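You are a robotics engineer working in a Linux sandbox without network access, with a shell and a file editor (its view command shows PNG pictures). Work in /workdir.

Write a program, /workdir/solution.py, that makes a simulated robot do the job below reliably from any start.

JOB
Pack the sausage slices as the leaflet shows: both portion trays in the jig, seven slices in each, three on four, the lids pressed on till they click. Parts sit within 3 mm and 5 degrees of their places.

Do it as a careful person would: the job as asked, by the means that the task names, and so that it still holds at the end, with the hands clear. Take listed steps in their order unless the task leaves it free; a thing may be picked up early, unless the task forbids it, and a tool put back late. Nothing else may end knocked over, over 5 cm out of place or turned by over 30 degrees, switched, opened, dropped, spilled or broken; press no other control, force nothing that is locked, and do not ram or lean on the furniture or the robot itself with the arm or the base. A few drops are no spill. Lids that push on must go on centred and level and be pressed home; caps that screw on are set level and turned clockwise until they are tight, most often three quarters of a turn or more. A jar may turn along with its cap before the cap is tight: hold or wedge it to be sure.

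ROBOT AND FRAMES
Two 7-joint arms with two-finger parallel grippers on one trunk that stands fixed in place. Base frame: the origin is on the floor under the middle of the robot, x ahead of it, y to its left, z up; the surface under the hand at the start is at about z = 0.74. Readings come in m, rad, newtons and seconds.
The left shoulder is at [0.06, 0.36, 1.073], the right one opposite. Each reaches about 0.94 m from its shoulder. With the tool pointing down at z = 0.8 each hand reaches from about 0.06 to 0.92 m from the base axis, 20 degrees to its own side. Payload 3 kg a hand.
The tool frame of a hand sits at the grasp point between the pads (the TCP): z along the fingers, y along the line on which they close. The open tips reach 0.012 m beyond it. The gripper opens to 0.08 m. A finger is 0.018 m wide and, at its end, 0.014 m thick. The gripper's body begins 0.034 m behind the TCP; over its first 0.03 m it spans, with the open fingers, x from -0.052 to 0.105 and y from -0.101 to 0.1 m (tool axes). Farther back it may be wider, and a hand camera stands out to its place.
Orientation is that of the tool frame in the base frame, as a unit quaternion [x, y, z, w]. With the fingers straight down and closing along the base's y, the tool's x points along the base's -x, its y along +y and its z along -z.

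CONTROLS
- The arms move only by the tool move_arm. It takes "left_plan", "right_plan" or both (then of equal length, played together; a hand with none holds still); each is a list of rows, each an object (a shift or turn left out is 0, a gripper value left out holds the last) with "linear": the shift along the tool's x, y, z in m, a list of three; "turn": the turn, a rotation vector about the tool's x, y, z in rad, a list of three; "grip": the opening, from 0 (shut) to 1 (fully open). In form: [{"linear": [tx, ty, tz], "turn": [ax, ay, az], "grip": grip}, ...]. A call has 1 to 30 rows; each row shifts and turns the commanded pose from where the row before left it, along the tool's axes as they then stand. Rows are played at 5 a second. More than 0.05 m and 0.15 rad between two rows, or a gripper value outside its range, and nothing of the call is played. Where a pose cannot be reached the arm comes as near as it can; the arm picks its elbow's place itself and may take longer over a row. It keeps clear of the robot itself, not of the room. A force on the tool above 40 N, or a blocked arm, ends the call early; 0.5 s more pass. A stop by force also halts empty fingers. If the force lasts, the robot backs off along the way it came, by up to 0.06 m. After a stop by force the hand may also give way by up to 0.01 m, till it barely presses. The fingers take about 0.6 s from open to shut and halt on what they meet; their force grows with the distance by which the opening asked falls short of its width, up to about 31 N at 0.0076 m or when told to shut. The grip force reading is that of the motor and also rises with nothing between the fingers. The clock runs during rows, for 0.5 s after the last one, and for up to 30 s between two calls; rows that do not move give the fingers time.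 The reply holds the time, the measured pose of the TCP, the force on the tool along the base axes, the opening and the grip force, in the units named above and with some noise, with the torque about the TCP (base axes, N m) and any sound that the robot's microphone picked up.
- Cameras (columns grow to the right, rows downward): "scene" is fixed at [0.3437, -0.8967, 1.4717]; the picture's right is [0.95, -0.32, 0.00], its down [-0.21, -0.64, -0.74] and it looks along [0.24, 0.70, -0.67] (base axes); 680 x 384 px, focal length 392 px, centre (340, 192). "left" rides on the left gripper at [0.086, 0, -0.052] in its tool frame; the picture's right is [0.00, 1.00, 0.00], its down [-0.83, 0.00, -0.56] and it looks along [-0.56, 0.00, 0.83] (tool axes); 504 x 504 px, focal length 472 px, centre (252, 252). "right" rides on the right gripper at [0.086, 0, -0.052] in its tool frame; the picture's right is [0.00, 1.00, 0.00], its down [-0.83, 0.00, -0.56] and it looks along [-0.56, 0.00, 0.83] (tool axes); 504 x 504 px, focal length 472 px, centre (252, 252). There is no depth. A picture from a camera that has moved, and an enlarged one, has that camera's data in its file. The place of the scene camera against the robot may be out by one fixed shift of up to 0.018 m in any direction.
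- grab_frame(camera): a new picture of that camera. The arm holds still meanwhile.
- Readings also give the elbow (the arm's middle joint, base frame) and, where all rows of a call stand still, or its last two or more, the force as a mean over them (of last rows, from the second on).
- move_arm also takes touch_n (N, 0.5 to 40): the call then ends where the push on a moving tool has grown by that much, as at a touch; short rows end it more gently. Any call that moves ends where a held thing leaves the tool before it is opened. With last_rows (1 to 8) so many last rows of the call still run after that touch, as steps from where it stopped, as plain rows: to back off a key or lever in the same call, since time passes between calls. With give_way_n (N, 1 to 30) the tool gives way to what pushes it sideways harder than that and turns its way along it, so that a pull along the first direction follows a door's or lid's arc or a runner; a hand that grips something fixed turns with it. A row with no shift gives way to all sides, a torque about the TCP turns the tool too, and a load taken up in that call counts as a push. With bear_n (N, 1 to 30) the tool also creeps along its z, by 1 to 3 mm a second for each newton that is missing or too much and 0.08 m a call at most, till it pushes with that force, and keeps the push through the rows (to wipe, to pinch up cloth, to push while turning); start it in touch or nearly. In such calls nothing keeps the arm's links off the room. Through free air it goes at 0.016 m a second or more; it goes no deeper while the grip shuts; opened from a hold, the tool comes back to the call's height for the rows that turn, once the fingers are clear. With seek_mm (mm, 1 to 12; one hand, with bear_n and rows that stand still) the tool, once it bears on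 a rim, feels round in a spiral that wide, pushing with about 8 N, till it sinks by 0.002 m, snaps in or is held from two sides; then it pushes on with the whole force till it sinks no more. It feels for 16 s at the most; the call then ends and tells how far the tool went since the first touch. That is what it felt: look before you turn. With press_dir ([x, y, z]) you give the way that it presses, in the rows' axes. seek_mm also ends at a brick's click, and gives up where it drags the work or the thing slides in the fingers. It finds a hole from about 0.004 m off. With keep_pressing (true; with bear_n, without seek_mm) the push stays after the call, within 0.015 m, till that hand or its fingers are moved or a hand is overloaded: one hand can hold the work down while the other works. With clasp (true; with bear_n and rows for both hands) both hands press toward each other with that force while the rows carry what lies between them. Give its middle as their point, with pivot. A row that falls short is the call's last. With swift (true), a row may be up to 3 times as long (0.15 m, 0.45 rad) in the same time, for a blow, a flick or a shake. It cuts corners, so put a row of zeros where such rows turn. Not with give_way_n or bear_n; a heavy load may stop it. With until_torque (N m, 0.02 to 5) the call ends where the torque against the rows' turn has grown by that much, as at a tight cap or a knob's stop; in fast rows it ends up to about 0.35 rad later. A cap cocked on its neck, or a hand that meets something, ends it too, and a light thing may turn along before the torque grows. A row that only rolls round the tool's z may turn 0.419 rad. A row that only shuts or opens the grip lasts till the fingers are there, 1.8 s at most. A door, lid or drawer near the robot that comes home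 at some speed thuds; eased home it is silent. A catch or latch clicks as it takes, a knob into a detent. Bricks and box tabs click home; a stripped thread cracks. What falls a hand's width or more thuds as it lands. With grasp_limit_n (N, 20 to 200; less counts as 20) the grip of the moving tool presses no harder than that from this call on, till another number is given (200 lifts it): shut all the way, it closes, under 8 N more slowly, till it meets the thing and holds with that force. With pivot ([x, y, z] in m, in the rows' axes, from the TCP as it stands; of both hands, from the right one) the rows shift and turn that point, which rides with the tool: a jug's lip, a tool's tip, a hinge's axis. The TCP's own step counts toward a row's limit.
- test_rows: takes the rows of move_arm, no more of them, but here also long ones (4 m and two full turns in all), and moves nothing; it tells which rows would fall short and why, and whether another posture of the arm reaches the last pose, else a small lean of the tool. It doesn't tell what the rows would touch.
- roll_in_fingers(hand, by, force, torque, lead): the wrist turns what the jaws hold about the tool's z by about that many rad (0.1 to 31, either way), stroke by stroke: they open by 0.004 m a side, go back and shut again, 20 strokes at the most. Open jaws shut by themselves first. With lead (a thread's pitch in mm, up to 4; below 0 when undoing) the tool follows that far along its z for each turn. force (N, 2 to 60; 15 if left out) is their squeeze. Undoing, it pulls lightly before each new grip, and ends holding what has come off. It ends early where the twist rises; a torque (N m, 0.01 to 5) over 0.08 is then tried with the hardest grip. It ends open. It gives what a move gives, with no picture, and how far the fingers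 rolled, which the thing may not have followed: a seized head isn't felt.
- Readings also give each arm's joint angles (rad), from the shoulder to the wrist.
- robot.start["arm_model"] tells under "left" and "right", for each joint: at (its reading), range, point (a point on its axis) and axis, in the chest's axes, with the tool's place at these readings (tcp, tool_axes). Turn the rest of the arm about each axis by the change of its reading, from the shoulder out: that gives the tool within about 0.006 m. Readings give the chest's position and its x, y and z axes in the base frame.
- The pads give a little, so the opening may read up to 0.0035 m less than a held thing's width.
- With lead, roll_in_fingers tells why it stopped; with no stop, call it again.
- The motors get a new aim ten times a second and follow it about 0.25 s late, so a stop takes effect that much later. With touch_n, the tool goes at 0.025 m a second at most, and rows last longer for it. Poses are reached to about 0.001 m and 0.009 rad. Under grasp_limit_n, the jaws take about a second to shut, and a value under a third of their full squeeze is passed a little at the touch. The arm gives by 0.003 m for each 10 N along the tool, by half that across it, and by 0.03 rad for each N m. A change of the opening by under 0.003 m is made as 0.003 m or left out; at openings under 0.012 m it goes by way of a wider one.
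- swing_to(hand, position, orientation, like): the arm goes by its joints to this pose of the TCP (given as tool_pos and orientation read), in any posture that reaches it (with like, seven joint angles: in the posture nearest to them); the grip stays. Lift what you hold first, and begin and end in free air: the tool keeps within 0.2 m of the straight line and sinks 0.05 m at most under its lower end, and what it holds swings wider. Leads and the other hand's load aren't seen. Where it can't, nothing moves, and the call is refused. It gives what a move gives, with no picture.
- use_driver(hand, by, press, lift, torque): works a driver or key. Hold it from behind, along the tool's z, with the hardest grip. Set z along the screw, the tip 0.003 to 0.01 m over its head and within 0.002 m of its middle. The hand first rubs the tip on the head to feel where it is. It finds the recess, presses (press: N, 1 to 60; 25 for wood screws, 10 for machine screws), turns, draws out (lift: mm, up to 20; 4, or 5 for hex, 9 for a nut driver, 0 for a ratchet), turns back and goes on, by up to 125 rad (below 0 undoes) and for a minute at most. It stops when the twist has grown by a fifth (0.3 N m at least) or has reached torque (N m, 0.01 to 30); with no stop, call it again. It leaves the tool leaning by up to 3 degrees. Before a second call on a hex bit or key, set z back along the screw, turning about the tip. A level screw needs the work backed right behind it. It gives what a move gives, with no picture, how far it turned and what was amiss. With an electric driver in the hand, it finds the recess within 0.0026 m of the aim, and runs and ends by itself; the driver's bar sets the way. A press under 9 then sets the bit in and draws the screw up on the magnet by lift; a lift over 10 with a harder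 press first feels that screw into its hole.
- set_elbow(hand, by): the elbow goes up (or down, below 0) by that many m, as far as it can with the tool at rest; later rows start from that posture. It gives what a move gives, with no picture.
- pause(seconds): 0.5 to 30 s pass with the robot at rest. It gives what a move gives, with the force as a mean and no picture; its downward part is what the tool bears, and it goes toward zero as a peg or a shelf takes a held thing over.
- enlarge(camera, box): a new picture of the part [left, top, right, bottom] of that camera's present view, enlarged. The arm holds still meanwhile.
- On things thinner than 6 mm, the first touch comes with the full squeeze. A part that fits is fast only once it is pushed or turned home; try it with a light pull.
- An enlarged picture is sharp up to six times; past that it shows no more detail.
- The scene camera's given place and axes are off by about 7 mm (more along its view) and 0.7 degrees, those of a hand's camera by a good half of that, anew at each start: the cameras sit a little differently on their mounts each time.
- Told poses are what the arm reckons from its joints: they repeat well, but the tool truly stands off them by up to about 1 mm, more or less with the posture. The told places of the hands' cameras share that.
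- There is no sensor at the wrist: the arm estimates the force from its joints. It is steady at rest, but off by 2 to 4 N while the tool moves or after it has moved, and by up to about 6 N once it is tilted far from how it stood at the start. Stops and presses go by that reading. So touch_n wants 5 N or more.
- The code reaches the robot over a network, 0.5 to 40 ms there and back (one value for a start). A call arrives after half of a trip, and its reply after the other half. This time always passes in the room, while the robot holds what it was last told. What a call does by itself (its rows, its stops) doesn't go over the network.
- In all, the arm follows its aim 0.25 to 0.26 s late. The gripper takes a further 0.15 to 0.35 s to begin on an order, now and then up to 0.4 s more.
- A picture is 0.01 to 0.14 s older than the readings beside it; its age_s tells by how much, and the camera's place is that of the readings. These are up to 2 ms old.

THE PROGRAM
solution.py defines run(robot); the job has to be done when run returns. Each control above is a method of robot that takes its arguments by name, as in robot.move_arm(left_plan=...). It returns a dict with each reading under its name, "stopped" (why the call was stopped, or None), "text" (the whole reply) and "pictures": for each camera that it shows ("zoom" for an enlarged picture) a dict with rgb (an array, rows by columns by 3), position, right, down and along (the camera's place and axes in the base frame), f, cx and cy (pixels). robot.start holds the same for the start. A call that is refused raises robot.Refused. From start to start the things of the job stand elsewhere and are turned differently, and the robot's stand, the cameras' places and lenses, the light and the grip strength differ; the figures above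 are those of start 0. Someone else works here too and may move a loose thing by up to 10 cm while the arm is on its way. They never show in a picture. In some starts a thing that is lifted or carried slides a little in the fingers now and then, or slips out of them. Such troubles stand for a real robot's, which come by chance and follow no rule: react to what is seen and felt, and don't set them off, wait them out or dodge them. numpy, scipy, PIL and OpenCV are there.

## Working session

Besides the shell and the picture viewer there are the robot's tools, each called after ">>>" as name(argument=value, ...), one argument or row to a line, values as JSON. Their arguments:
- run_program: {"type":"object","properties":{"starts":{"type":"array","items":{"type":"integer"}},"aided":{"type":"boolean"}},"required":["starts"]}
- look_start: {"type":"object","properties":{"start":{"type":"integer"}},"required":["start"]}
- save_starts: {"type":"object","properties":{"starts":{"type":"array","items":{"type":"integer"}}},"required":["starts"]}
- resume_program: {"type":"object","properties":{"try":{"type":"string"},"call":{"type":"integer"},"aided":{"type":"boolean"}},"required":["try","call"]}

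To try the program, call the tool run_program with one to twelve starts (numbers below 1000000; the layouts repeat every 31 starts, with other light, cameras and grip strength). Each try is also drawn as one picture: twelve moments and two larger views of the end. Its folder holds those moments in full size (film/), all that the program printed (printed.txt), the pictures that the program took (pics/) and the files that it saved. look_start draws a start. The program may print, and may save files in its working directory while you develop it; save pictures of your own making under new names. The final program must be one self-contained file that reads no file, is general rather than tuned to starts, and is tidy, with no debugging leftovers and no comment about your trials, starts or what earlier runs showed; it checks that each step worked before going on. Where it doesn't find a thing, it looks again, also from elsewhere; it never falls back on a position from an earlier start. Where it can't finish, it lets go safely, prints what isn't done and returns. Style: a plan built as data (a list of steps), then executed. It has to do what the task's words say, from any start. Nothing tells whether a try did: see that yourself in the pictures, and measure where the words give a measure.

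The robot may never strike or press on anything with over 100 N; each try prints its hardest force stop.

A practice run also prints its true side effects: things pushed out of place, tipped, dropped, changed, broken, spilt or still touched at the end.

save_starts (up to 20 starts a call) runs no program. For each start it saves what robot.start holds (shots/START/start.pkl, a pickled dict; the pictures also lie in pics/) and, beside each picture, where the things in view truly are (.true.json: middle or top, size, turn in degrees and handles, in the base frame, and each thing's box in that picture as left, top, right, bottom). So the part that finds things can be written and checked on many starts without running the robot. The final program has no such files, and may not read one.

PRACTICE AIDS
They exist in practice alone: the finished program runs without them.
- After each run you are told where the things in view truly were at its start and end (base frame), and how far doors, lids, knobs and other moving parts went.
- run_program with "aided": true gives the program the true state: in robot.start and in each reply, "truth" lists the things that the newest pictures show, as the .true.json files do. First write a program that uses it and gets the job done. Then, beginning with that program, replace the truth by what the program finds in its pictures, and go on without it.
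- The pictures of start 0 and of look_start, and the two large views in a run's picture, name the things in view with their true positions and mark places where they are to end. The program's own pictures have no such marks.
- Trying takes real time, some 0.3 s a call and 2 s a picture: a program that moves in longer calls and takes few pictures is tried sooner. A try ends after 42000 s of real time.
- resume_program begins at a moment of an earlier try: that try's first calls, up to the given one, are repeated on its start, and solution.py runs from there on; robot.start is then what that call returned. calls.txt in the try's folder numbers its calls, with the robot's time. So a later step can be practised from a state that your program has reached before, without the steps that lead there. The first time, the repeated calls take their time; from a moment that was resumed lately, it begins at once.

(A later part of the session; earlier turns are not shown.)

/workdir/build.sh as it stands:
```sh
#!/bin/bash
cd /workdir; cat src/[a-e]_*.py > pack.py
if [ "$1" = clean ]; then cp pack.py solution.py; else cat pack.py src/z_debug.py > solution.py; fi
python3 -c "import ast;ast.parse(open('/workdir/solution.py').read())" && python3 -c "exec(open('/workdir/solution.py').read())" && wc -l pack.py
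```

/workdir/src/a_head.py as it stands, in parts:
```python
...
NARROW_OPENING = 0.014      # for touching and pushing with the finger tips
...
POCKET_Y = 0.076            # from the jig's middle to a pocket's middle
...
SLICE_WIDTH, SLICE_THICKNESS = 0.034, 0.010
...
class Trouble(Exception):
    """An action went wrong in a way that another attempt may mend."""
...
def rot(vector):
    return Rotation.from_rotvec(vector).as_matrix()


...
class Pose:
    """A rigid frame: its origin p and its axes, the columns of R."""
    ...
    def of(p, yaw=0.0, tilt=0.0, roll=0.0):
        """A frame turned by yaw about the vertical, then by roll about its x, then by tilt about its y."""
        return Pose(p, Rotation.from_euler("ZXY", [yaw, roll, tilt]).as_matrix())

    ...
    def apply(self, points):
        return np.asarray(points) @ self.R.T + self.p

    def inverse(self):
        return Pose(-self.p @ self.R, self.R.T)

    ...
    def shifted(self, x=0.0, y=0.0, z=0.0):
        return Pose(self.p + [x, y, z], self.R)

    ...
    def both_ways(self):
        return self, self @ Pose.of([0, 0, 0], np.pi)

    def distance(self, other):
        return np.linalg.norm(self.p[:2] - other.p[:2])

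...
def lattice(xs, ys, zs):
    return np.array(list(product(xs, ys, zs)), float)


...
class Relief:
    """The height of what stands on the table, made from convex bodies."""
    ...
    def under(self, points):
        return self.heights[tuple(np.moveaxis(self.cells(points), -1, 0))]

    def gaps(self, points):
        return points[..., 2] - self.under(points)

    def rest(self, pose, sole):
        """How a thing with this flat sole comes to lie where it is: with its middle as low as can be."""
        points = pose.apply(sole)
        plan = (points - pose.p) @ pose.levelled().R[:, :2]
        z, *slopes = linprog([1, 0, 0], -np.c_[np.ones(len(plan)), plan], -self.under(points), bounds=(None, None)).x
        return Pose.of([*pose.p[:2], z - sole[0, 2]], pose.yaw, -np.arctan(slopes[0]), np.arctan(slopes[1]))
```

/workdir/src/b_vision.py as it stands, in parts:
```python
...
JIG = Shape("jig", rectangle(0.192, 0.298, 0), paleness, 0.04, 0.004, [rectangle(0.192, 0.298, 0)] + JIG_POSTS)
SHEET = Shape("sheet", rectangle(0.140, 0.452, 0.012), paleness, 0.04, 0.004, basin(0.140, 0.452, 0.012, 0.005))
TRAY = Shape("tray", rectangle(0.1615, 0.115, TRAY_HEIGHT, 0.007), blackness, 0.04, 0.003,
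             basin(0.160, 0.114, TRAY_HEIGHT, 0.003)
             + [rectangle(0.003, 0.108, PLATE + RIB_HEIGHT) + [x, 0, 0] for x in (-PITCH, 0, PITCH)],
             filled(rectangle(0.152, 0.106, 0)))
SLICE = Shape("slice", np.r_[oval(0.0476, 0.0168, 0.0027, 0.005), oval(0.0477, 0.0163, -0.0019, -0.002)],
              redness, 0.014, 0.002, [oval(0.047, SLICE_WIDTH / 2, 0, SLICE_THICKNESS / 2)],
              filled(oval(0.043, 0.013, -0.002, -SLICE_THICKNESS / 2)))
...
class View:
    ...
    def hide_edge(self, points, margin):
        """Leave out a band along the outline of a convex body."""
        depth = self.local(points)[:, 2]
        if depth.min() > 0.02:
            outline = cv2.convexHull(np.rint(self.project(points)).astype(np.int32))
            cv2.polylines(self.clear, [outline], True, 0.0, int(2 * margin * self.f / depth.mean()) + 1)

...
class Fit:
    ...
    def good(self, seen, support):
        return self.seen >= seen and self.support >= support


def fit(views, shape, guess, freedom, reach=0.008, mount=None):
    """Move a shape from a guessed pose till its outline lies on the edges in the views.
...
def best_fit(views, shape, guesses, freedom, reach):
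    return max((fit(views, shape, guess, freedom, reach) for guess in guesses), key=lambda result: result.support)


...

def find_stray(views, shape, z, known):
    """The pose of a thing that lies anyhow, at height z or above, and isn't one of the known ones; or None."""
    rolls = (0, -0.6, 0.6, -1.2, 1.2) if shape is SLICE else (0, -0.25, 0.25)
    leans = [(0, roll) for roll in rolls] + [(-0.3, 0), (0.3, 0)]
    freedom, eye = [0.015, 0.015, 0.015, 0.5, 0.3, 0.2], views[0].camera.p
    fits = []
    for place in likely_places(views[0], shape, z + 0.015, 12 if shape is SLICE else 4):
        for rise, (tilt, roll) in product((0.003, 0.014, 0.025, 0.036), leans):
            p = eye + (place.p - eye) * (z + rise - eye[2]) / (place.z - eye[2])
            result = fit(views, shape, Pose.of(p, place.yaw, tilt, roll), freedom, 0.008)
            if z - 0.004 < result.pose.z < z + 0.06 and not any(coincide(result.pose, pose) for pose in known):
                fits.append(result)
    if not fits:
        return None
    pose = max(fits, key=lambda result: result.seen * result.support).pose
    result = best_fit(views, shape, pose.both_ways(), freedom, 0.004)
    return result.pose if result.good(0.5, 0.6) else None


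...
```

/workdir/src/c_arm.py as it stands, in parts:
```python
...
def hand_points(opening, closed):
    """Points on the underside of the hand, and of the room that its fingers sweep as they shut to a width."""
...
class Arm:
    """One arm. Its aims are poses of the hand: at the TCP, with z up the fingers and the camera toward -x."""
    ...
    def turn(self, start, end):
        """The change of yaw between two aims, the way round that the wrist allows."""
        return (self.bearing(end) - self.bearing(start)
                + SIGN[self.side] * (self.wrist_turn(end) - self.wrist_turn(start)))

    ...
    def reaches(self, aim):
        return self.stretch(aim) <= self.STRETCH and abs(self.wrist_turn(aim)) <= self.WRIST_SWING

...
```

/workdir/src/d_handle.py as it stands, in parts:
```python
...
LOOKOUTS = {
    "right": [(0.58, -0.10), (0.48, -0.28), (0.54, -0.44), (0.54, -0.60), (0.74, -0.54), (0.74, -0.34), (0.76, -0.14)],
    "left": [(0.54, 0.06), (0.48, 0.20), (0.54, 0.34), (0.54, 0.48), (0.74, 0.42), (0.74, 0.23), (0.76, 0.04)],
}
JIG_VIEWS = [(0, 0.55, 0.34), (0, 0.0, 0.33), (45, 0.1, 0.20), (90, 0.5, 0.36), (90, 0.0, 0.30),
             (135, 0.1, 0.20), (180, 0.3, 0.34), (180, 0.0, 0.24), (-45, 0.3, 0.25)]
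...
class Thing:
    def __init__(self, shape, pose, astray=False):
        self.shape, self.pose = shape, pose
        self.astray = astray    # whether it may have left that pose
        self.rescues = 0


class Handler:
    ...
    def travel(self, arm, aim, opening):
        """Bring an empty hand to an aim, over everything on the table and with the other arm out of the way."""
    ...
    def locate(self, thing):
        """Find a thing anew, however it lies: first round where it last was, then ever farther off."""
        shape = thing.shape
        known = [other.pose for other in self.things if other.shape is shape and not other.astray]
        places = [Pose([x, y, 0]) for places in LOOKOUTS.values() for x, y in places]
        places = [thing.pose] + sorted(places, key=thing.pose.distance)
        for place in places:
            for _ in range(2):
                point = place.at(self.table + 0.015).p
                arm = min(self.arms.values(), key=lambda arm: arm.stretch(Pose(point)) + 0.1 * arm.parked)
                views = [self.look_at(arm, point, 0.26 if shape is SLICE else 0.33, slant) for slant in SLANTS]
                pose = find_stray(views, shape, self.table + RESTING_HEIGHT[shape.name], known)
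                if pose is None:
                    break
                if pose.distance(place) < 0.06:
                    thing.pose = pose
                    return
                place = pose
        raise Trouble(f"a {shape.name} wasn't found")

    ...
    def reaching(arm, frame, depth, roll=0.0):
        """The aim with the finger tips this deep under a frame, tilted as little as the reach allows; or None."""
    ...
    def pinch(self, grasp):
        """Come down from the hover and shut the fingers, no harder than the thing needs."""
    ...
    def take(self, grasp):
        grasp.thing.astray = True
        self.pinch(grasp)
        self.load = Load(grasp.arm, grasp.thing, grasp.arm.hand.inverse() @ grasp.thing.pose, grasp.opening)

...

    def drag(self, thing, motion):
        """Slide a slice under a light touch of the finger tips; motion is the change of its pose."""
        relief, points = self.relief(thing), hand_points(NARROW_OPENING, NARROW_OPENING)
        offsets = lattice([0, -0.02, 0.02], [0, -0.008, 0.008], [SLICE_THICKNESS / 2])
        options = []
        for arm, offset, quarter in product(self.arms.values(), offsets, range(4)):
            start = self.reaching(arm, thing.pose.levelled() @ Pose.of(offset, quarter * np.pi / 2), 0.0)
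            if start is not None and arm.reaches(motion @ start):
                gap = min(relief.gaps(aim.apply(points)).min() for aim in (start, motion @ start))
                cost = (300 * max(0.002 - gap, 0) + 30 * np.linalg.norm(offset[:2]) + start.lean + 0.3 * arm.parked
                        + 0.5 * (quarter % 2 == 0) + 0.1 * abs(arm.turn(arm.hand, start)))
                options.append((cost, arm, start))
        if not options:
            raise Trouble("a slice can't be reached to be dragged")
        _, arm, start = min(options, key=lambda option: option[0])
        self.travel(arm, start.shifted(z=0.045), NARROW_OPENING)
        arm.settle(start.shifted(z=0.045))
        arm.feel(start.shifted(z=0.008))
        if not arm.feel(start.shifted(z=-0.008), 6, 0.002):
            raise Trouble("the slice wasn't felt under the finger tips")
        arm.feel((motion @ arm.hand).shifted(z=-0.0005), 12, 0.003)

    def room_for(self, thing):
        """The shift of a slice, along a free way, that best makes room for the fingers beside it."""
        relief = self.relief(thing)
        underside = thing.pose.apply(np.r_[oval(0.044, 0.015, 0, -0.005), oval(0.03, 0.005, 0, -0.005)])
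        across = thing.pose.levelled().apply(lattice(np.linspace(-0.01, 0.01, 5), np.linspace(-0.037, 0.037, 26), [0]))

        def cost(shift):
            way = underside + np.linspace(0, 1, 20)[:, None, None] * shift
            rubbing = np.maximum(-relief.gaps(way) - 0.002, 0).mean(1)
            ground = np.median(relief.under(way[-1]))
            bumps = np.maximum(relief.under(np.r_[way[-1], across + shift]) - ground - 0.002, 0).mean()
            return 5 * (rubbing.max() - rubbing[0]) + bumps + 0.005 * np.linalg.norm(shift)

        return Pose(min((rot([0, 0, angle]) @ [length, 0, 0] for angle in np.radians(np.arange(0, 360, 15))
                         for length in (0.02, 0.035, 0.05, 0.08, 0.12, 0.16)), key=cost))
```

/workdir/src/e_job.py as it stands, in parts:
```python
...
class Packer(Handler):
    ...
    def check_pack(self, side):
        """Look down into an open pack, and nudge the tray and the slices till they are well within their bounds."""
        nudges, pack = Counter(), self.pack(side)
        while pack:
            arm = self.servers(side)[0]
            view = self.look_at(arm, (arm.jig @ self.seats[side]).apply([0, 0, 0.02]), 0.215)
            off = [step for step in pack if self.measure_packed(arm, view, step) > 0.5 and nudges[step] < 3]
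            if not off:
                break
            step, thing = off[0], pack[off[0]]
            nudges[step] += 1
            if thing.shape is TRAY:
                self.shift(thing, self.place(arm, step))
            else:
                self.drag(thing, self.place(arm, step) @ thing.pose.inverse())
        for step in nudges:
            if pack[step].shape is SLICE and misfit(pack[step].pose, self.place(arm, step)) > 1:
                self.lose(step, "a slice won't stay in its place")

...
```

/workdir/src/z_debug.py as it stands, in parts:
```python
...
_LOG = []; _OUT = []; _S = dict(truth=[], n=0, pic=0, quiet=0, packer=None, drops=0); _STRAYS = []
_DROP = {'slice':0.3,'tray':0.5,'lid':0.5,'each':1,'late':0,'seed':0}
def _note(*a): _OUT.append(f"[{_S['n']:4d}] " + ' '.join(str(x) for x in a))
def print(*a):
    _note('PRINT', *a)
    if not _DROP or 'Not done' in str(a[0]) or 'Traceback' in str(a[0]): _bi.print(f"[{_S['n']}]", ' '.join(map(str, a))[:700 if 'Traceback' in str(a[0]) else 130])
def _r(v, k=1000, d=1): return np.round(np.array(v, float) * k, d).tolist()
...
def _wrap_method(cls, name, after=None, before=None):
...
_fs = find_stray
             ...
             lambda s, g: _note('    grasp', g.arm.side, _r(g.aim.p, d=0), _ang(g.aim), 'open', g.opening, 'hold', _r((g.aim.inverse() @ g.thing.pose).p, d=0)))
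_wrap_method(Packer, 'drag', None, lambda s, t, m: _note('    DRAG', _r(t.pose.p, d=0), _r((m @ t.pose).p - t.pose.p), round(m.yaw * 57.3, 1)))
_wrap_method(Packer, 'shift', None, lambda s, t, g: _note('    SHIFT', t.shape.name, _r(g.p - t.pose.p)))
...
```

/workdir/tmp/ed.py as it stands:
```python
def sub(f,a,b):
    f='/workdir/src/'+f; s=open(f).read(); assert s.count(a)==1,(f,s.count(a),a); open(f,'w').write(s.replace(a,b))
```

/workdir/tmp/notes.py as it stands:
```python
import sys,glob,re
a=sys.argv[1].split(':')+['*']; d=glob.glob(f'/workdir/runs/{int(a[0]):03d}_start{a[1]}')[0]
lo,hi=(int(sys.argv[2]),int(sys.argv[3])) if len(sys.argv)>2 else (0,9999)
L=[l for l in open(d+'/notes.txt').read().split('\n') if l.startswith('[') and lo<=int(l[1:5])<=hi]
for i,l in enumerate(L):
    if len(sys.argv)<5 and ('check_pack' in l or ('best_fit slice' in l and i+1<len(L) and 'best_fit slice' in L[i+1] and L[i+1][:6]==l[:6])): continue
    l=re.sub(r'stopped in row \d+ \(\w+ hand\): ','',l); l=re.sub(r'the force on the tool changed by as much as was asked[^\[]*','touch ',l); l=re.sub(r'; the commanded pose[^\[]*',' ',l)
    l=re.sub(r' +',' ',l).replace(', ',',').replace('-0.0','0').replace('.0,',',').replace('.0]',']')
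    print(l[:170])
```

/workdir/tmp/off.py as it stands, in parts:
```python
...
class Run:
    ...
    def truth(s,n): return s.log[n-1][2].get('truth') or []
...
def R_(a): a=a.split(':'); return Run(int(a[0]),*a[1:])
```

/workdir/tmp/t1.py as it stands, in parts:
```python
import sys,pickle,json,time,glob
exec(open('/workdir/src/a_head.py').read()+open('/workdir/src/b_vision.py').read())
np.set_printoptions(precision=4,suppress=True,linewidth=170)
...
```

```bash
cd /workdir/tmp && cat > e1.py <<'EOF'
from ed import sub
sub('b_vision.py','''def find_stray(views, shape, z, known):
    """The pose of a thing that lies anyhow, at height z or above, and isn't one of the known ones; or None."""
''','''def find_stray(views, shape, z, known, relief):
    """The pose of a thing that lies anyhow, at height z or above, and isn't one of the known ones; or None."""
    for view, pose in product(views, known):
        view.hide_edge(pose.apply(shape.outline), 0.003)
''')
sub('b_vision.py','''    result = best_fit(views, shape, pose.both_ways(), freedom, 0.004)
    return result.pose if result.good(0.5, 0.6) else None
''','''    free = resting = best_fit(views, shape, pose.both_ways(), freedom, 0.004)
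    for _ in range(2):
        resting = fit(views, shape, relief.rest(resting.pose, shape.sole), [0.004, 0.004, 0, 0, 0, 0.05], 0.004)
    result = resting if resting.support > free.support - 0.06 else free
    return result.pose if result.good(0.35, 0.6) else None
''')
sub('d_handle.py','''        self.shape, self.pose = shape, pose
        self.astray = astray    # whether it may have left that pose
''','''        self.shape, self.pose = shape, pose
        self.astray = astray    # whether it may have left that pose
        self.origin = pose      # where it was last taken up
''')
sub('d_handle.py','''        """Find a thing anew, however it lies: first round where it last was, then ever farther off."""
        shape = thing.shape
''','''        """Find a thing anew, however it lies: first along the way that it last went, then ever farther off."""
        shape, relief = thing.shape, self.relief(thing)
''')
sub('d_handle.py','''        places = [Pose([x, y, 0]) for places in LOOKOUTS.values() for x, y in places]
        places = [thing.pose] + sorted(places, key=thing.pose.distance)
        for place in places:
''','''        way = [Pose(p) for p in np.linspace(thing.pose.p, thing.origin.p, 1 + round(thing.pose.distance(thing.origin) / 0.13))]
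        for place in way + sorted(SEARCH_GRID, key=thing.pose.distance):
''')
sub('d_handle.py','RESTING_HEIGHT[shape.name], known)','RESTING_HEIGHT[shape.name], known, relief)')
sub('d_handle.py','''JIG_VIEWS =''','''SEARCH_GRID = [Pose(p) for p in lattice([0.46, 0.63, 0.80], np.arange(-0.66, 0.6, 0.15), [0])]
JIG_VIEWS =''')
sub('d_handle.py','''        grasp.thing.astray = True
        self.pinch(grasp)''','''        grasp.thing.astray, grasp.thing.origin = True, grasp.thing.pose
        self.pinch(grasp)''')
sub('z_debug.py','''def find_stray(views, shape, z, known):
    t = _time.time(); r = _fs(views, shape, z, known)
    _STRAYS.append(dict(n=_S['n'], shape=shape.name, z=z, known=[(p.p, p.R) for p in known], found=r and (r.p, r.R)))''','''def find_stray(views, shape, z, known, relief):
    t = _time.time(); r = _fs(views, shape, z, known, relief)
    _STRAYS.append(dict(n=_S['n'], shape=shape.name, z=z, known=[(p.p, p.R) for p in known], found=r and (r.p, r.R), table=_S['packer'].table,
                        things=[(t.shape.name, t.pose.p, t.pose.R, t.astray) for t in _S['packer'].things], nviews=len(views)))''')
EOF
python3 e1.py && cd .. && ./build.sh && cd tmp && cat > st0.py <<'EOF'
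from off import *
r=R_('14:2'); S=pickle.load(open(r.dir+'/strays.pkl','rb'))
pics=sorted(r.file)
for s in S[:8]+S[16:18]:
    ns=[n for n in pics if n<=s['n']][-4:]
    views=[r.view(n) for n in ns]
    known=[Pose(*k) for k in s['known']]
    T=r.truth(ns[-1]); 
    bodies=[r.jig['right'].apply(b) for b in JIG.bodies]+[k.apply(SLICE.bodies[0]) for k in known]
    for sg in (-1,1): bodies+=[(r.jig['right']@Pose([0,sg*POCKET_Y,0])).apply(b) for b in TRAY.bodies]
    bodies+=[Pose.of([0.82,y,0.74]).apply(b) for y in (-0.366,0.11) for b in SHEET.bodies]
    t=time.time(); p=find_stray(views,SLICE,s['z'],known,Relief(0.74,bodies))
    if p is None: print(s['n'],None); continue
    tr=min([x for x in T if 'slice' in x['name']],key=lambda x:np.linalg.norm(np.array(x['centre'])-p.p))
    print(s['n'],np.round(p.p*1000,1),np.round(np.degrees([p.yaw,p.tilt,p.roll])),'err',np.round((p.p-tr['centre'])*1000,1),tr['yaw'],tr['tilt'],round(time.time()-t,1))
EOF
python3 st0.py
```

```text
1227 pack.py
141 [ 761.5 -280.3  755.9] [-24.  11.  -5.] err [-0.5  0.7 -0.1] -25.0 11 7.4
256 [ 801.8 -349.1  749. ] [-172.   -0.   -0.] err [-0.2 -0.1  0. ] -172.0 0 7.2
326 [ 731.9 -321.9  752.8] [-144.   11.    8.] err [ 0.9  0.1 -0.2] -143.0 13 7.3Traceback (most recent call last):
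  File "/workdir/tmp/st0.py", line 12, in <module>
    t=time.time(); p=find_stray(views,SLICE,s['z'],known,Relief(0.74,bodies))
                     ~~~~~~~~~~^^^^^^^^^^^^^^^^^^^^^^^^^^^^^^^^^^^^^^^^^^^^^^
  File "<string>", line 416, in find_stray
  File "<string>", line 176, in rest
TypeError: cannot unpack non-iterable NoneType object
```

```bash
cd /workdir/tmp && cat > e2.py <<'EOF'
from ed import sub
sub('a_head.py','''        z, *slopes = linprog([1, 0, 0], -np.c_[np.ones(len(plan)), plan], -self.under(points), bounds=(None, None)).x
        return Pose.of([*pose.p[:2], z - sole[0, 2]], pose.yaw, -np.arctan(slopes[0]), np.arctan(slopes[1]))
''','''        z, *slopes = linprog([1, 0, 0], -np.c_[np.ones(len(plan)), plan], -self.under(points),
                             bounds=[(None, None), (-2, 2), (-2, 2)]).x
        z -= sole[0, 2] * np.linalg.norm([1, *slopes])
        return Pose.of([*pose.p[:2], z], pose.yaw, -np.arctan(slopes[0]), np.arctan(slopes[1]))
''')
EOF
python3 e2.py && cd .. && ./build.sh && cd tmp && python3 st0.py
```

```text
1229 pack.py
141 [ 761.5 -280.3  756. ] [-24.  11.  -5.] err [-0.5  0.7  0. ] -25.0 11 7.8
256 [ 801.8 -349.1  749. ] [-172.   -0.   -0.] err [-0.2 -0.1  0. ] -172.0 0 7.7
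326 [ 732.  -321.9  753. ] [-144.   11.    8.] err [ 1.   0.1 -0. ] -143.0 13 7.5
462 None
470 None
478 None
486 None
495 None
611 None
619 None
```

```bash
cd /workdir/tmp && cat > e3.py <<'EOF'
from ed import sub
s=open('/workdir/src/d_handle.py').read()
i=s.index('    def drag(self, thing, motion):'); j=s.index('        self.travel(arm, start.shifted(z=0.045), NARROW_OPENING)')
s=s[:i]+'''    def touches(self, thing, motion):
        """The ways to put the finger tips on a slice so that they can follow a motion: (cost, arm, aim)."""
        relief, points = self.relief(thing), hand_points(NARROW_OPENING, NARROW_OPENING)
        offsets = lattice([0, -0.02, 0.02], [0, -0.008, 0.008], [SLICE_THICKNESS / 2])
        for arm, offset, quarter in product(self.arms.values(), offsets, range(4)):
            frame = Pose.of(thing.pose.apply(offset), thing.pose.yaw + quarter * np.pi / 2)
            start = self.reaching(arm, frame, 0.0)
            if start is not None and arm.reaches(motion @ start):
                gap = min(relief.gaps(aim.apply(points)).min() for aim in (start, motion @ start))
                yield (300 * max(0.002 - gap, 0) + 30 * np.linalg.norm(offset[:2]) + start.lean + 0.3 * arm.parked
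                       + 0.5 * (quarter % 2 == 0) + 0.1 * abs(arm.turn(arm.hand, start))), arm, start

    def drag(self, thing, motions):
        """Slide a slice under a light touch of the finger tips, by the first of these changes of pose in reach."""
        for motion in motions:
            options = list(self.touches(thing, motion))
            if options:
                break
        else:
            raise Trouble("a slice can't be reached to be dragged")
        _, arm, start = min(options, key=lambda option: option[0])
'''+s[j:]
open('/workdir/src/d_handle.py','w').write(s)
sub('d_handle.py','''        """The shift of a slice, along a free way, that best makes room for the fingers beside it."""''','''        """Shifts of a slice, sorted by how free their way is and how much room they make for the fingers."""''')
sub('d_handle.py','''        return Pose(min((rot([0, 0, angle]) @ [length, 0, 0] for angle in np.radians(np.arange(0, 360, 15))
                         for length in (0.02, 0.035, 0.05, 0.08, 0.12, 0.16)), key=cost))''','''        shifts = [rot([0, 0, angle]) @ [length, 0, 0] for angle in np.radians(np.arange(0, 360, 15))
                  for length in (0.02, 0.035, 0.05, 0.08, 0.12, 0.16)]
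        return map(Pose, sorted(shifts, key=cost))''')
sub('e_job.py','self.drag(thing, self.place(arm, step) @ thing.pose.inverse())','self.drag(thing, [self.place(arm, step) @ thing.pose.inverse()])')
sub('z_debug.py','''_wrap_method(Packer, 'drag', None, lambda s, t, m: _note('    DRAG', _r(t.pose.p, d=0), _r((m @ t.pose).p - t.pose.p), round(m.yaw * 57.3, 1)))''','''_wrap_method(Packer, 'touches', None, lambda s, t, m: _note('    DRAG', _r(t.pose.p, d=0), _r((m @ t.pose).p - t.pose.p), round(m.yaw * 57.3, 1)))''')
sub('z_debug.py',"_DROP = {'slice':0.3,'tray':0.5,'lid':0.5,'each':1,'late':0,'seed':0}","_DROP = {'slice':0.4,'tray':0.5,'lid':0.5,'each':1,'late':0.3,'seed':1}")
EOF
python3 e3.py && cd .. && ./build.sh
```

```text
1236 pack.py
```

>>> run_program(
  starts=[5,6],
  aided=true,
)

```text
start 5: the program ran to its end; ended at 254 s after 171 calls; force stops 0; side effects: none; picture: runs/018_start5/film.png
truly, at the start (base frame, m): portion tray middle [0.564, 0.244, 0.756], turned -50.0 degrees; frozen sausage slice middle [0.822, 0.386, 0.749], turned -2.0 degrees; frozen sausage slice middle [0.816, 0.325, 0.749], turned 176.0 degrees; frozen sausage slice middle [0.824, 0.264, 0.749], turned 3.0 degrees; frozen sausage slice middle [0.823, 0.203, 0.749], turned -178.0 degrees; frozen sausage slice middle [0.821, 0.142, 0.749], turned 4.0 degrees; frozen sausage slice middle [0.825, 0.081, 0.749], turned 176.0 degrees; frozen sausage slice middle [0.825, 0.02, 0.749], turned -4.0 degrees; portion tray middle [0.581, -0.31, 0.756], turned 6.0 degrees; frozen sausage slice middle [0.821, -0.078, 0.749], turned 4.0 degrees; frozen sausage slice middle [0.817, -0.139, 0.749], turned -176.0 degrees; frozen sausage slice middle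 [0.818, -0.2, 0.749], turned -1.0 degrees; frozen sausage slice middle [0.826, -0.261, 0.749], turned 179.0 degrees; frozen sausage slice middle [0.821, -0.322, 0.749], turned -4.0 degrees; frozen sausage slice middle [0.825, -0.383, 0.749], turned -180.0 degrees; frozen sausage slice middle [0.819, -0.444, 0.749], turned 2.0 degrees
truly, at the end (base frame, m): portion tray middle [0.564, 0.244, 0.756], turned -50.0 degrees; frozen sausage slice middle [0.822, 0.386, 0.749], turned -2.0 degrees; frozen sausage slice middle [0.824, 0.264, 0.749], turned 3.0 degrees; frozen sausage slice middle [0.823, 0.203, 0.749], turned -178.0 degrees; frozen sausage slice middle [0.821, 0.142, 0.749], turned 4.0 degrees; frozen sausage slice middle [0.825, 0.081, 0.749], turned 176.0 degrees; frozen sausage slice middle [0.825, 0.02, 0.749], turned -4.0 degrees; portion tray middle [0.632, -0.105, 0.76], turned 90.0 degrees; frozen sausage slice middle [0.821, -0.078, 0.749], turned 4.0 degrees; frozen sausage slice middle [0.817, -0.139, 0.749], turned -176.0 degrees; frozen sausage slice middle [0.818, -0.2, 0.749], turned -1.0 degrees; frozen sausage slice middle [0.826, -0.261, 0.749], turned 179.0 degrees; frozen sausage slice middle [0.821, -0.322, 0.749], turned -4.0 degrees; frozen sausage slice middle [0.819, -0.444, 0.749], turned 2.0 degrees; tray lid middle [0.538, 0.454, 0.751], turned 76.0 degrees; tray lid middle [0.611, -0.516, 0.751], turned -136.0 degrees
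[171] Not done: load_tray left; lay_slice right 0 -1.5; lay_slice right 0 1.5; lay_slice right 0 -0.5; lay_slice right 0 0.5; lay_slice

start 6: the program ran to its end; ended at 1113 s after 622 calls; force stops 0; side effects: none; picture: runs/018_start6/film.png
truly, at the start (base frame, m): portion tray middle [0.438, 0.068, 0.756], turned -72.0 degrees; frozen sausage slice middle [0.784, 0.302, 0.749], turned -4.0 degrees; frozen sausage slice middle [0.776, 0.241, 0.749], turned 174.0 degrees; frozen sausage slice middle [0.782, 0.18, 0.749], turned 1.0 degrees; frozen sausage slice middle [0.779, 0.119, 0.749], turned 180.0 degrees; frozen sausage slice middle [0.775, 0.058, 0.749], turned 2.0 degrees; frozen sausage slice middle [0.778, -0.003, 0.749], turned 174.0 degrees; frozen sausage slice middle [0.775, -0.064, 0.749], turned -6.0 degrees; portion tray middle [0.569, -0.353, 0.756], turned -88.0 degrees; frozen sausage slice middle [0.767, -0.206, 0.749], turned 3.0 degrees; frozen sausage slice middle [0.763, -0.267, 0.749], turned -177.0 degrees; frozen sausage slice middle [0.763, -0.328, 0.749], turned -1.0 degrees; frozen sausage slice middle [0.77, -0.389, 0.749], turned 179.0 degrees; frozen sausage slice middle [0.765, -0.45, 0.749], turned -4.0 degrees; frozen sausage slice middle [0.768, -0.511, 0.749], turned 180.0 degrees; frozen sausage slice middle [0.761, -0.572, 0.749], turned 2.0 degrees
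truly, at the end (base frame, m): portion tray middle [0.58, -0.052, 0.76], turned -90.0 degrees; frozen sausage slice middle [0.784, 0.302, 0.749], turned -4.0 degrees; frozen sausage slice middle [0.776, 0.241, 0.749], turned 174.0 degrees; frozen sausage slice middle [0.782, 0.18, 0.749], turned 1.0 degrees; frozen sausage slice middle [0.779, 0.119, 0.749], turned 180.0 degrees; frozen sausage slice middle [0.775, 0.058, 0.749], turned 2.0 degrees; frozen sausage slice middle [0.767, -0.189, 0.754], turned 55.0 degrees; frozen sausage slice middle [0.599, -0.052, 0.753], turned -90.0 degrees; portion tray middle [0.582, -0.204, 0.76], turned -90.0 degrees; frozen sausage slice middle [0.638, -0.052, 0.753], turned -90.0 degrees; frozen sausage slice middle [0.639, -0.204, 0.753], turned -90.0 degrees; frozen sausage slice middle [0.563, -0.204, 0.753], turned -90.0 degrees; frozen sausage slice middle [0.6, -0.204, 0.753], turned -89.0 degrees; tray lid middle [0.492, -0.56, 0.751], turned -59.0 degrees
[622] Not done: lay_slice right 1 -1; lay_slice right 1 1; lay_slice right 1 0; lay_slice left 1 -1; lay_slice left 1 1; lay_slice left
```

```bash
cd /workdir/tmp && python3 notes.py 18:5 60 171 | head -90
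```

```text
[ 77] measure sheet moved [0.6,0.1,0] -0.3 seen 0.18 sup 0.89 
[ 77] measure sheet moved [-0.3,0.7,0] -0.8 seen 0.19 sup 0.83 
[ 77] found {'jig': 1,'tray': 2,'slice': 14,'lid': 2,'sheet': 2}
[ 77] load_tray right
[ 79] measure tray moved [1.6,8.6,0] 0.0 seen 1.00 sup 0.94 ERR [-0.1,0.4,-0.1] 0.1 tilt 0/0
[ 82] measure tray moved [-0.2,2.9,0] 0.3 seen 0.35 sup 0.95 ERR [-0.3,3.3,-0.1] 0.4 tilt 0/0
[ 82] grasp right [526,-315,766] [-84,0,0] open 0.028 hold [0,55,-26]
[ 87] pinch 0.0029 21.6
[ 89] right STOP TEST DROP left the tool [590.6,-219.4,819] [-1.4,1.1,-0.3] 0.0169
[ 89] PRINT load_tray right: the right arm was stopped: TEST DROP left the tool
[ 91] rescue tray
[ 100] stray tray 2s [613,-207,750] [-46,8,0] ERR [0.8,0,0.1] 0 tilt 8/7
[ 100] load_tray right
[ 102] measure tray moved [-1.2,0.5,0.2] 0.0 seen 1.00 sup 0.97 ERR [-0.3,0.5,0.3] 0 tilt 8/7
[ 105] measure tray moved [1.5,-0.1,-0.2] 0.2 seen 0.34 sup 1.00 ERR [1.2,0.3,0.1] 0.2 tilt 8/7
[ 105] grasp right [575,-248,776] [-46,8,0] open 0.028 hold [0,55,-26]
[ 108] pinch 0.0029 22.1
[ 113] right STOP touch [630.7,-160.7,776.9] [-0.6,0.9,0] 0.0029
[ 119] right STOP touch [650.4,-103.6,760.3] [0.5,1.8,0] 0.014
[ 122] measure tray moved [1.4,0,0] -0.1 seen 1.00 sup 0.84 ERR [0.3,0.5,0.3] 0.1 tilt 0/0
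[ 122] load_tray left
[ 124] measure tray moved [1.6,-0.8,0] 0 seen 1.00 sup 0.81 ERR [0.1,-0.5,-0.1] 0.6 tilt 0/0
[ 127] PRINT load_tray left: the right arm fell short of [0.6 0.201 0.815]
[ 127] load_tray left
[ 129] measure tray moved [0,-0.1,0] 0 seen 1.00 sup 0.82 ERR [0.1,-0.6,-0.1] 0.6 tilt 0/0
[ 132] PRINT load_tray left: the right arm fell short of [0.6 0.201 0.815]
[ 132] load_tray left
[ 134] measure tray moved [-0.1,0.1,0] 0 seen 1.00 sup 0.80 ERR [0,-0.6,-0.1] 0.6 tilt 0/0
[ 137] PRINT load_tray left: the right arm fell short of [0.6 0.201 0.815]
[ 137] load_tray left
[ 139] measure tray moved [0.2,0,0] 0.0 seen 1.00 sup 0.79 ERR [0.1,-0.6,-0.1] 0.6 tilt 0/0
[ 142] PRINT load_tray left: the right arm fell short of [0.6 0.201 0.815]
[ 142] load_tray left
[ 144] measure tray moved [0.1,0.1,0] 0 seen 1.00 sup 0.79 ERR [0.2,-0.5,-0.1] 0.5 tilt 0/0
[ 147] PRINT load_tray left: the right arm fell short of [0.6 0.201 0.815]
[ 147] load_tray left
[ 149] measure tray moved [-0.3,0,0] 0.0 seen 1.00 sup 0.79 ERR [-0.1,-0.5,-0.1] 0.6 tilt 0/0
[ 152] PRINT load_tray left: the right arm fell short of [0.6 0.201 0.815]
[ 152] load_tray left
[ 154] measure tray moved [0.4,0.1,0] 0 seen 1.00 sup 0.76 ERR [0.2,-0.4,-0.1] 0.5 tilt 0/0
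[ 157] PRINT load_tray left: the right arm fell short of [0.6 0.201 0.815]
[ 157] load_tray left
[ 159] measure tray moved [-0.3,-0.2,0] 0 seen 1.00 sup 0.77 ERR [-0.1,-0.6,-0.1] 0.5 tilt 0/0
[ 165] PRINT load_tray left: the right arm fell short of [0.6 0.201 0.815]
[ 165] load_tray left
[ 167] measure tray moved [0.2,0.1,0] 0.0 seen 1.00 sup 0.82 ERR [0.2,-0.5,-0.1] 0.6 tilt 0/0
[ 170] PRINT load_tray left: the right arm fell short of [0.6 0.201 0.815]
[ 170] give_up
[ 171] PRINT Not done: load_tray left; lay_slice right 0 -1.5; lay_slice right 0 1.5; lay_slice right 0 -0.5; lay_slice right 0 0.5; lay_slice left 0 -1.5; lay_slice left
[ 171] real 178 s drops 1
```

```bash
cd /workdir/tmp && python3 notes.py 18:6 | grep -E "stray|rescue|PRINT|DRAG|TEST DROP|SHIFT|real" | head -100
```

```text
[ 105] PRINT load_tray left: a tray is no longer where it was seen
[ 105] rescue tray
[ 114] stray tray 2s [494,102,738] [19,0,0] ERR [-0.2,-0.6,-2] 0.8 tilt 0/0
[ 123] stray tray 2s [493,102,741] [18,0,0] ERR [-0.6,-1.4,1.2] 0.4 tilt 0/0
[ 157] right STOP TEST DROP left the tool [634,-259.6,803] [1.4,-0.7,0.1] 0.0447
[ 157] PRINT lay_slice right 0 -1.5: the right arm was stopped: TEST DROP left the tool
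[ 159] rescue slice
[ 168] stray slice 8s [648,-295,745] [-20,2,10] ERR [0.2,-1.3,-2] -0.3 tilt 11/6
[ 168] DRAG [648,-295,745] [-5.2,-19.3,0] 0
[ 173] rescue slice
[ 182] stray slice 8s [647,-297,746] [-19,2,4] ERR [-0.3,-0.3,-1.1] 0.2 tilt 4/6
[ 182] DRAG [647,-297,746] [0,-20,0] 0
[ 188] rescue slice
[ 197] stray slice 6s [646,-301,744] [-16,0,-1] ERR [-0.7,-0.6,-1] -0.3 tilt 2/0
[ 197] DRAG [646,-301,744] [-5.2,-19.3,0] 0
[ 202] rescue slice
[ 211] stray slice 9s [640,-318,746] [-16,0,0] ERR [-0.5,0.1,1.2] 0.0 tilt 0/0
[ 224] SHIFT tray [-1.6,-0.6,0]
[ 258] SHIFT tray [1.3,-1.4,0]
[ 270] DRAG [523,-202,753] [0.4,-2.9,0] -3.0
[ 302] DRAG [638,-202,753] [0.7,-2.2,0] 2.5
[ 322] right STOP TEST DROP left the tool [561,-206.6,801.7] [0.6,-0.3,-0.7] 0.0447
[ 322] PRINT lay_slice right 0 -0.5: the right arm was stopped: TEST DROP left the tool
[ 324] rescue slice
[ 333] stray slice 8s [561,-202,753] [-89,0,0] ERR [-0.8,-0.6,-0.2] 0.6 tilt 0/0
[ 337] DRAG [561,-202,753] [0.4,-3,0] -0.5
[ 386] DRAG [521,-53,753] [0.2,-0.9,0] -3.1
[ 423] DRAG [639,-52,753] [0.3,-1.5,0] 1.7
[ 431] SHIFT tray [-1.5,1.3,0]
[ 453] right STOP TEST DROP left the tool [666,-326.8,802.4] [0.2,0.5,0.2] 0.0444
[ 453] PRINT lay_slice left 0 -0.5: the right arm was stopped: TEST DROP left the tool
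[ 455] rescue slice
[ 464] stray slice 7s [682,-383,752] [-29,-11,9] ERR [-0.6,-1.1,-1.8] 0.2 tilt 14/13
[ 494] DRAG [559,-50,753] [0.7,-2.3,0] -1.0
[ 519] DRAG [599,-50,753] [0,-2.1,0] -1.2
[ 536] right STOP TEST DROP left the tool [764.1,-207.2,803.1] [0.8,-0.6,-0.1] 0.0444
[ 536] PRINT lay_slice right 1 -1: the right arm was stopped: TEST DROP left the tool
[ 538] rescue slice
[ 547] stray slice 7s [766,-190,752] [54,-6,-4] ERR [-1,-0.6,-1.8] -1.0 tilt 7/7
[ 550] PRINT lay_slice right 1 -1: the right arm fell short of [ 0.758 -0.2 0.871]
[ 550] rescue slice
[ 558] stray slice 7s [767,-190,752] [55,-6,5] ERR [-0.4,-0.9,-1.7] -0.6 tilt 8/7
[ 561] PRINT lay_slice right 1 -1: the right arm fell short of [ 0.767 -0.191 0.871]
[ 561] rescue slice
[ 571] PRINT lay_slice right 1 -1: the right arm fell short of [ 0.803 -0.165 0.925]
[ 571] rescue slice
[ 581] PRINT lay_slice right 1 -1: the right arm fell short of [ 0.803 -0.165 0.925]
[ 581] rescue slice
[ 591] PRINT lay_slice right 1 -1: the right arm fell short of [ 0.803 -0.165 0.925]
[ 591] rescue slice
[ 601] PRINT lay_slice right 1 -1: the right arm fell short of [ 0.803 -0.165 0.925]
[ 601] rescue slice
[ 611] PRINT lay_slice right 1 -1: the right arm fell short of [ 0.803 -0.165 0.925]
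[ 611] rescue slice
[ 621] PRINT lay_slice right 1 -1: the right arm fell short of [ 0.803 -0.165 0.925]
[ 622] PRINT Not done: lay_slice right 1 -1; lay_slice right 1 1; lay_slice right 1 0; lay_slice left 1 -1; lay_slice left 1 1; lay_slice left 1 0; set_lid right; press_l
[ 622] real 806 s drops 4
```

```bash
cd /workdir/tmp && cat rd.py; python3 - <<'EOF'
from off import *
for run,ns in (('18:5',range(122,129)),('18:6',list(range(544,552))+list(range(566,574)))):
    r=R_(run)
    for n in ns:
        nm,k,rep=r.log[n-1]
        if nm!='move_arm': continue
        h='left' if 'left_plan' in k else 'right'
        hand=Pose(rep[h+'_tool_pos'],Rotation.from_quat(rep[h+'_orientation']).as_matrix())@Arm.TOOL
        print(n,h,len(k[h+'_plan']),np.round(hand.p,3),np.round(np.degrees([hand.yaw,hand.tilt,hand.roll])),rep[h+'_joint angles'],rep[h+'_elbow'],[l for l in rep['text'].split('\n') if not l.startswith(('time_s','left','right','chest','truth'))])
print(r.start['arm_model'])
EOF
```

```text
from off import *
r=R_(sys.argv[1])
for n in range(int(sys.argv[2]),int(sys.argv[3])+1):
    nm,k,x=r.log[n-1]
    if nm=='move_arm':
        h='left' if 'left_plan' in k else 'right'; rows=k[h+'_plan']
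        print(n,h[0],np.round(np.array(x[h+'_tool_pos'])*1000,1).tolist(),x[h+'_contact_force'],'w',x[h+'_gripper_width'],'F',x[h+'_finger_force'],'rows',len(rows),[round(w['grip']*80,1) for w in rows if 'grip' in w] or '',k.get('touch_n',''),(x['stopped'] or '')[:70])
    else: print(n,nm)
123 right 11 [0.587 0.219 0.9  ] [-45.  32.   0.] [0.642, 1.037, 0.134, 0.946, 0.459, 1.243, 1.33] [0.304, -0.163, 1.1632] []
125 right 16 [0.588 0.216 0.885] [-30.  26.   0.] [0.679, 1.304, 0.155, 0.463, 0.276, 1.525, 1.213] [0.3059, -0.1451, 1.0769] []
126 right 14 [0.588 0.215 0.884] [-29.  25.   0.] [0.682, 1.332, 0.159, 0.414, 0.26, 1.55, 1.206] [0.3053, -0.144, 1.0689] []
127 right 14 [0.588 0.212 0.883] [-27.  25.   0.] [0.679, 1.302, 0.164, 0.468, 0.246, 1.534, 1.182] [0.306, -0.1449, 1.0779] []
128 right 5 [0.589 0.219 0.9  ] [-45.  31.   0.] [0.665, 1.038, 0.089, 0.937, 0.497, 1.25, 1.318] [0.3031, -0.1601, 1.1631] []
544 right 25 [ 0.747 -0.177  0.928] [-60.   9.   0.] [0.276, 0.675, -0.061, 1.447, 0.211, 1.072, 1.168] [0.3129, -0.294, 1.268] []
546 right 9 [ 0.807 -0.243  0.921] [-90.  31. -15.] [0.014, 1.056, 0.007, 0.831, 0.545, 1.508, 1.553] [0.376, -0.3551, 1.1569] []
548 right 25 [ 0.801 -0.239  0.916] [-78.  28. -13.] [0.003, 1.246, 0.112, 0.482, 0.351, 1.703, 1.471] [0.386, -0.3498, 1.096] []
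549 right 23 [ 0.8   -0.239  0.916] [-77.  28. -13.] [0.012, 1.279, 0.11, 0.419, 0.337, 1.735, 1.461] [0.386, -0.3471, 1.0851] []
550 right 23 [ 0.798 -0.239  0.916] [-75.  28. -13.] [0.01, 1.264, 0.112, 0.447, 0.328, 1.73, 1.435] [0.3861, -0.347, 1.0899] []
551 right 5 [ 0.775 -0.223  0.927] [-75.  32.   0.] [-0.012, 0.792, 0.112, 1.292, 0.492, 1.215, 1.173] [0.343, -0.3538, 1.2359] []
566 right 21 [ 0.749 -0.161  0.927] [-60.   9.  -0.] [0.267, 0.702, -0.024, 1.403, 0.187, 1.091, 1.204] [0.3179, -0.2921, 1.261] []
568 right 30 [ 0.779 -0.163  0.925] [51. 14.  8.] [0.232, 1.222, 0.162, 0.454, -0.176, 1.742, -0.595] [0.3729, -0.272, 1.105] []
569 right 2 [ 0.779 -0.163  0.925] [50. 14.  8.] [0.232, 1.22, 0.162, 0.456, -0.175, 1.742, -0.595] [0.3729, -0.272, 1.105] []
570 right 15 [ 0.778 -0.163  0.925] [53. 14.  8.] [0.243, 1.203, 0.124, 0.485, -0.15, 1.73, -0.649] [0.372, -0.2721, 1.1098] []
571 right 15 [ 0.778 -0.165  0.925] [60. 14.  8.] [0.253, 1.216, 0.113, 0.459, -0.164, 1.744, -0.761] [0.372, -0.2699, 1.1058] []
572 right 8 [ 0.766 -0.155  0.927] [90. 31.  0.] [0.447, 0.923, -0.065, 1.042, -0.452, 1.428, -1.052] [0.3341, -0.235, 1.1981] []
{'left': {'at': [0.20996, 0.00314, 0.08011, 2.22023, -0.00087, 0.91857, 0.2892], 'range': [[-2.86234, 2.86234], [-1.72788, 1.72788], [-2.86234, 2.86234], [0.10472, 3.03687], [-2.86234, 2.86234], [-0.57596, 3.12414], [-3.64774, 2.07694]], 'point': [[0.06, 0.36, 0.0], [0.06, 0.36, 0.0], [0.061, 0.3598, 0.316], [0.14, 0.3362, 0.3157], [0.4804, 0.2346, 0.1481], [0.4804, 0.2346, 0.1481], [0.5647, 0.2094, 0.0411]], 'axis': [[0.0, 0.0, -1.0], [0.2084, 0.978, 0.0], [-0.0031, 0.0007, -1.0], [0.286, 0.9582, -0.0003], [-0.7613, 0.2273, 0.6073], [0.2864, 0.9581, 0.0004], [0.0002, -0.0005, 1.0]], 'slides': [False, False, False, False, False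, False, False], 'tcp': [0.5647, 0.2095, -0.0589], 'tool_axes': [[-1.0, 0.0014, 0.0002], [0.0014, 1.0, 0.0005], [-0.0002, 0.0005, -1.0]]}, 'right': {'at': [0.07226, -0.12078, 0.05288, 2.32809, 0.01169, 0.93602, 0.11973], 'range': [[-2.86234, 2.86234], [-1.72788, 1.72788], [-2.86234, 2.86234], [0.10472, 3.03687], [-2.86234, 2.86234], [-0.57596, 3.12414], [-3.64774, 2.07694]], 'point': [[0.06, -0.36, 0.0], [0.06, -0.36, 0.0], [0.0221, -0.3627, 0.3137], [0.1033, -0.3525, 0.3236], [0.4584, -0.309, 0.1616], [0.4584, -0.309, 0.1616], [0.5456, -0.2984, 0.0544]], 'axis': [[0.0, 0.0, 1.0], [-0.0722, 0.9974, 0.0], [-0.1201, -0.0087, 0.9927], [-0.1244, 0.9922, -0.0064], [0.7982, 0.0963, -0.5947], [-0.1175, 0.9931, 0.0031], [-0.0024, 0.0028, -1.0]], 'slides': [False, False, False, False, False, False, False], 'tcp': [0.5453, -0.2981, -0.0456], 'tool_axes': [[-1.0, 0.002, 0.0024], [0.002, 1.0, 0.0028], [-0.0024, 0.0028, -1.0]]}}
```

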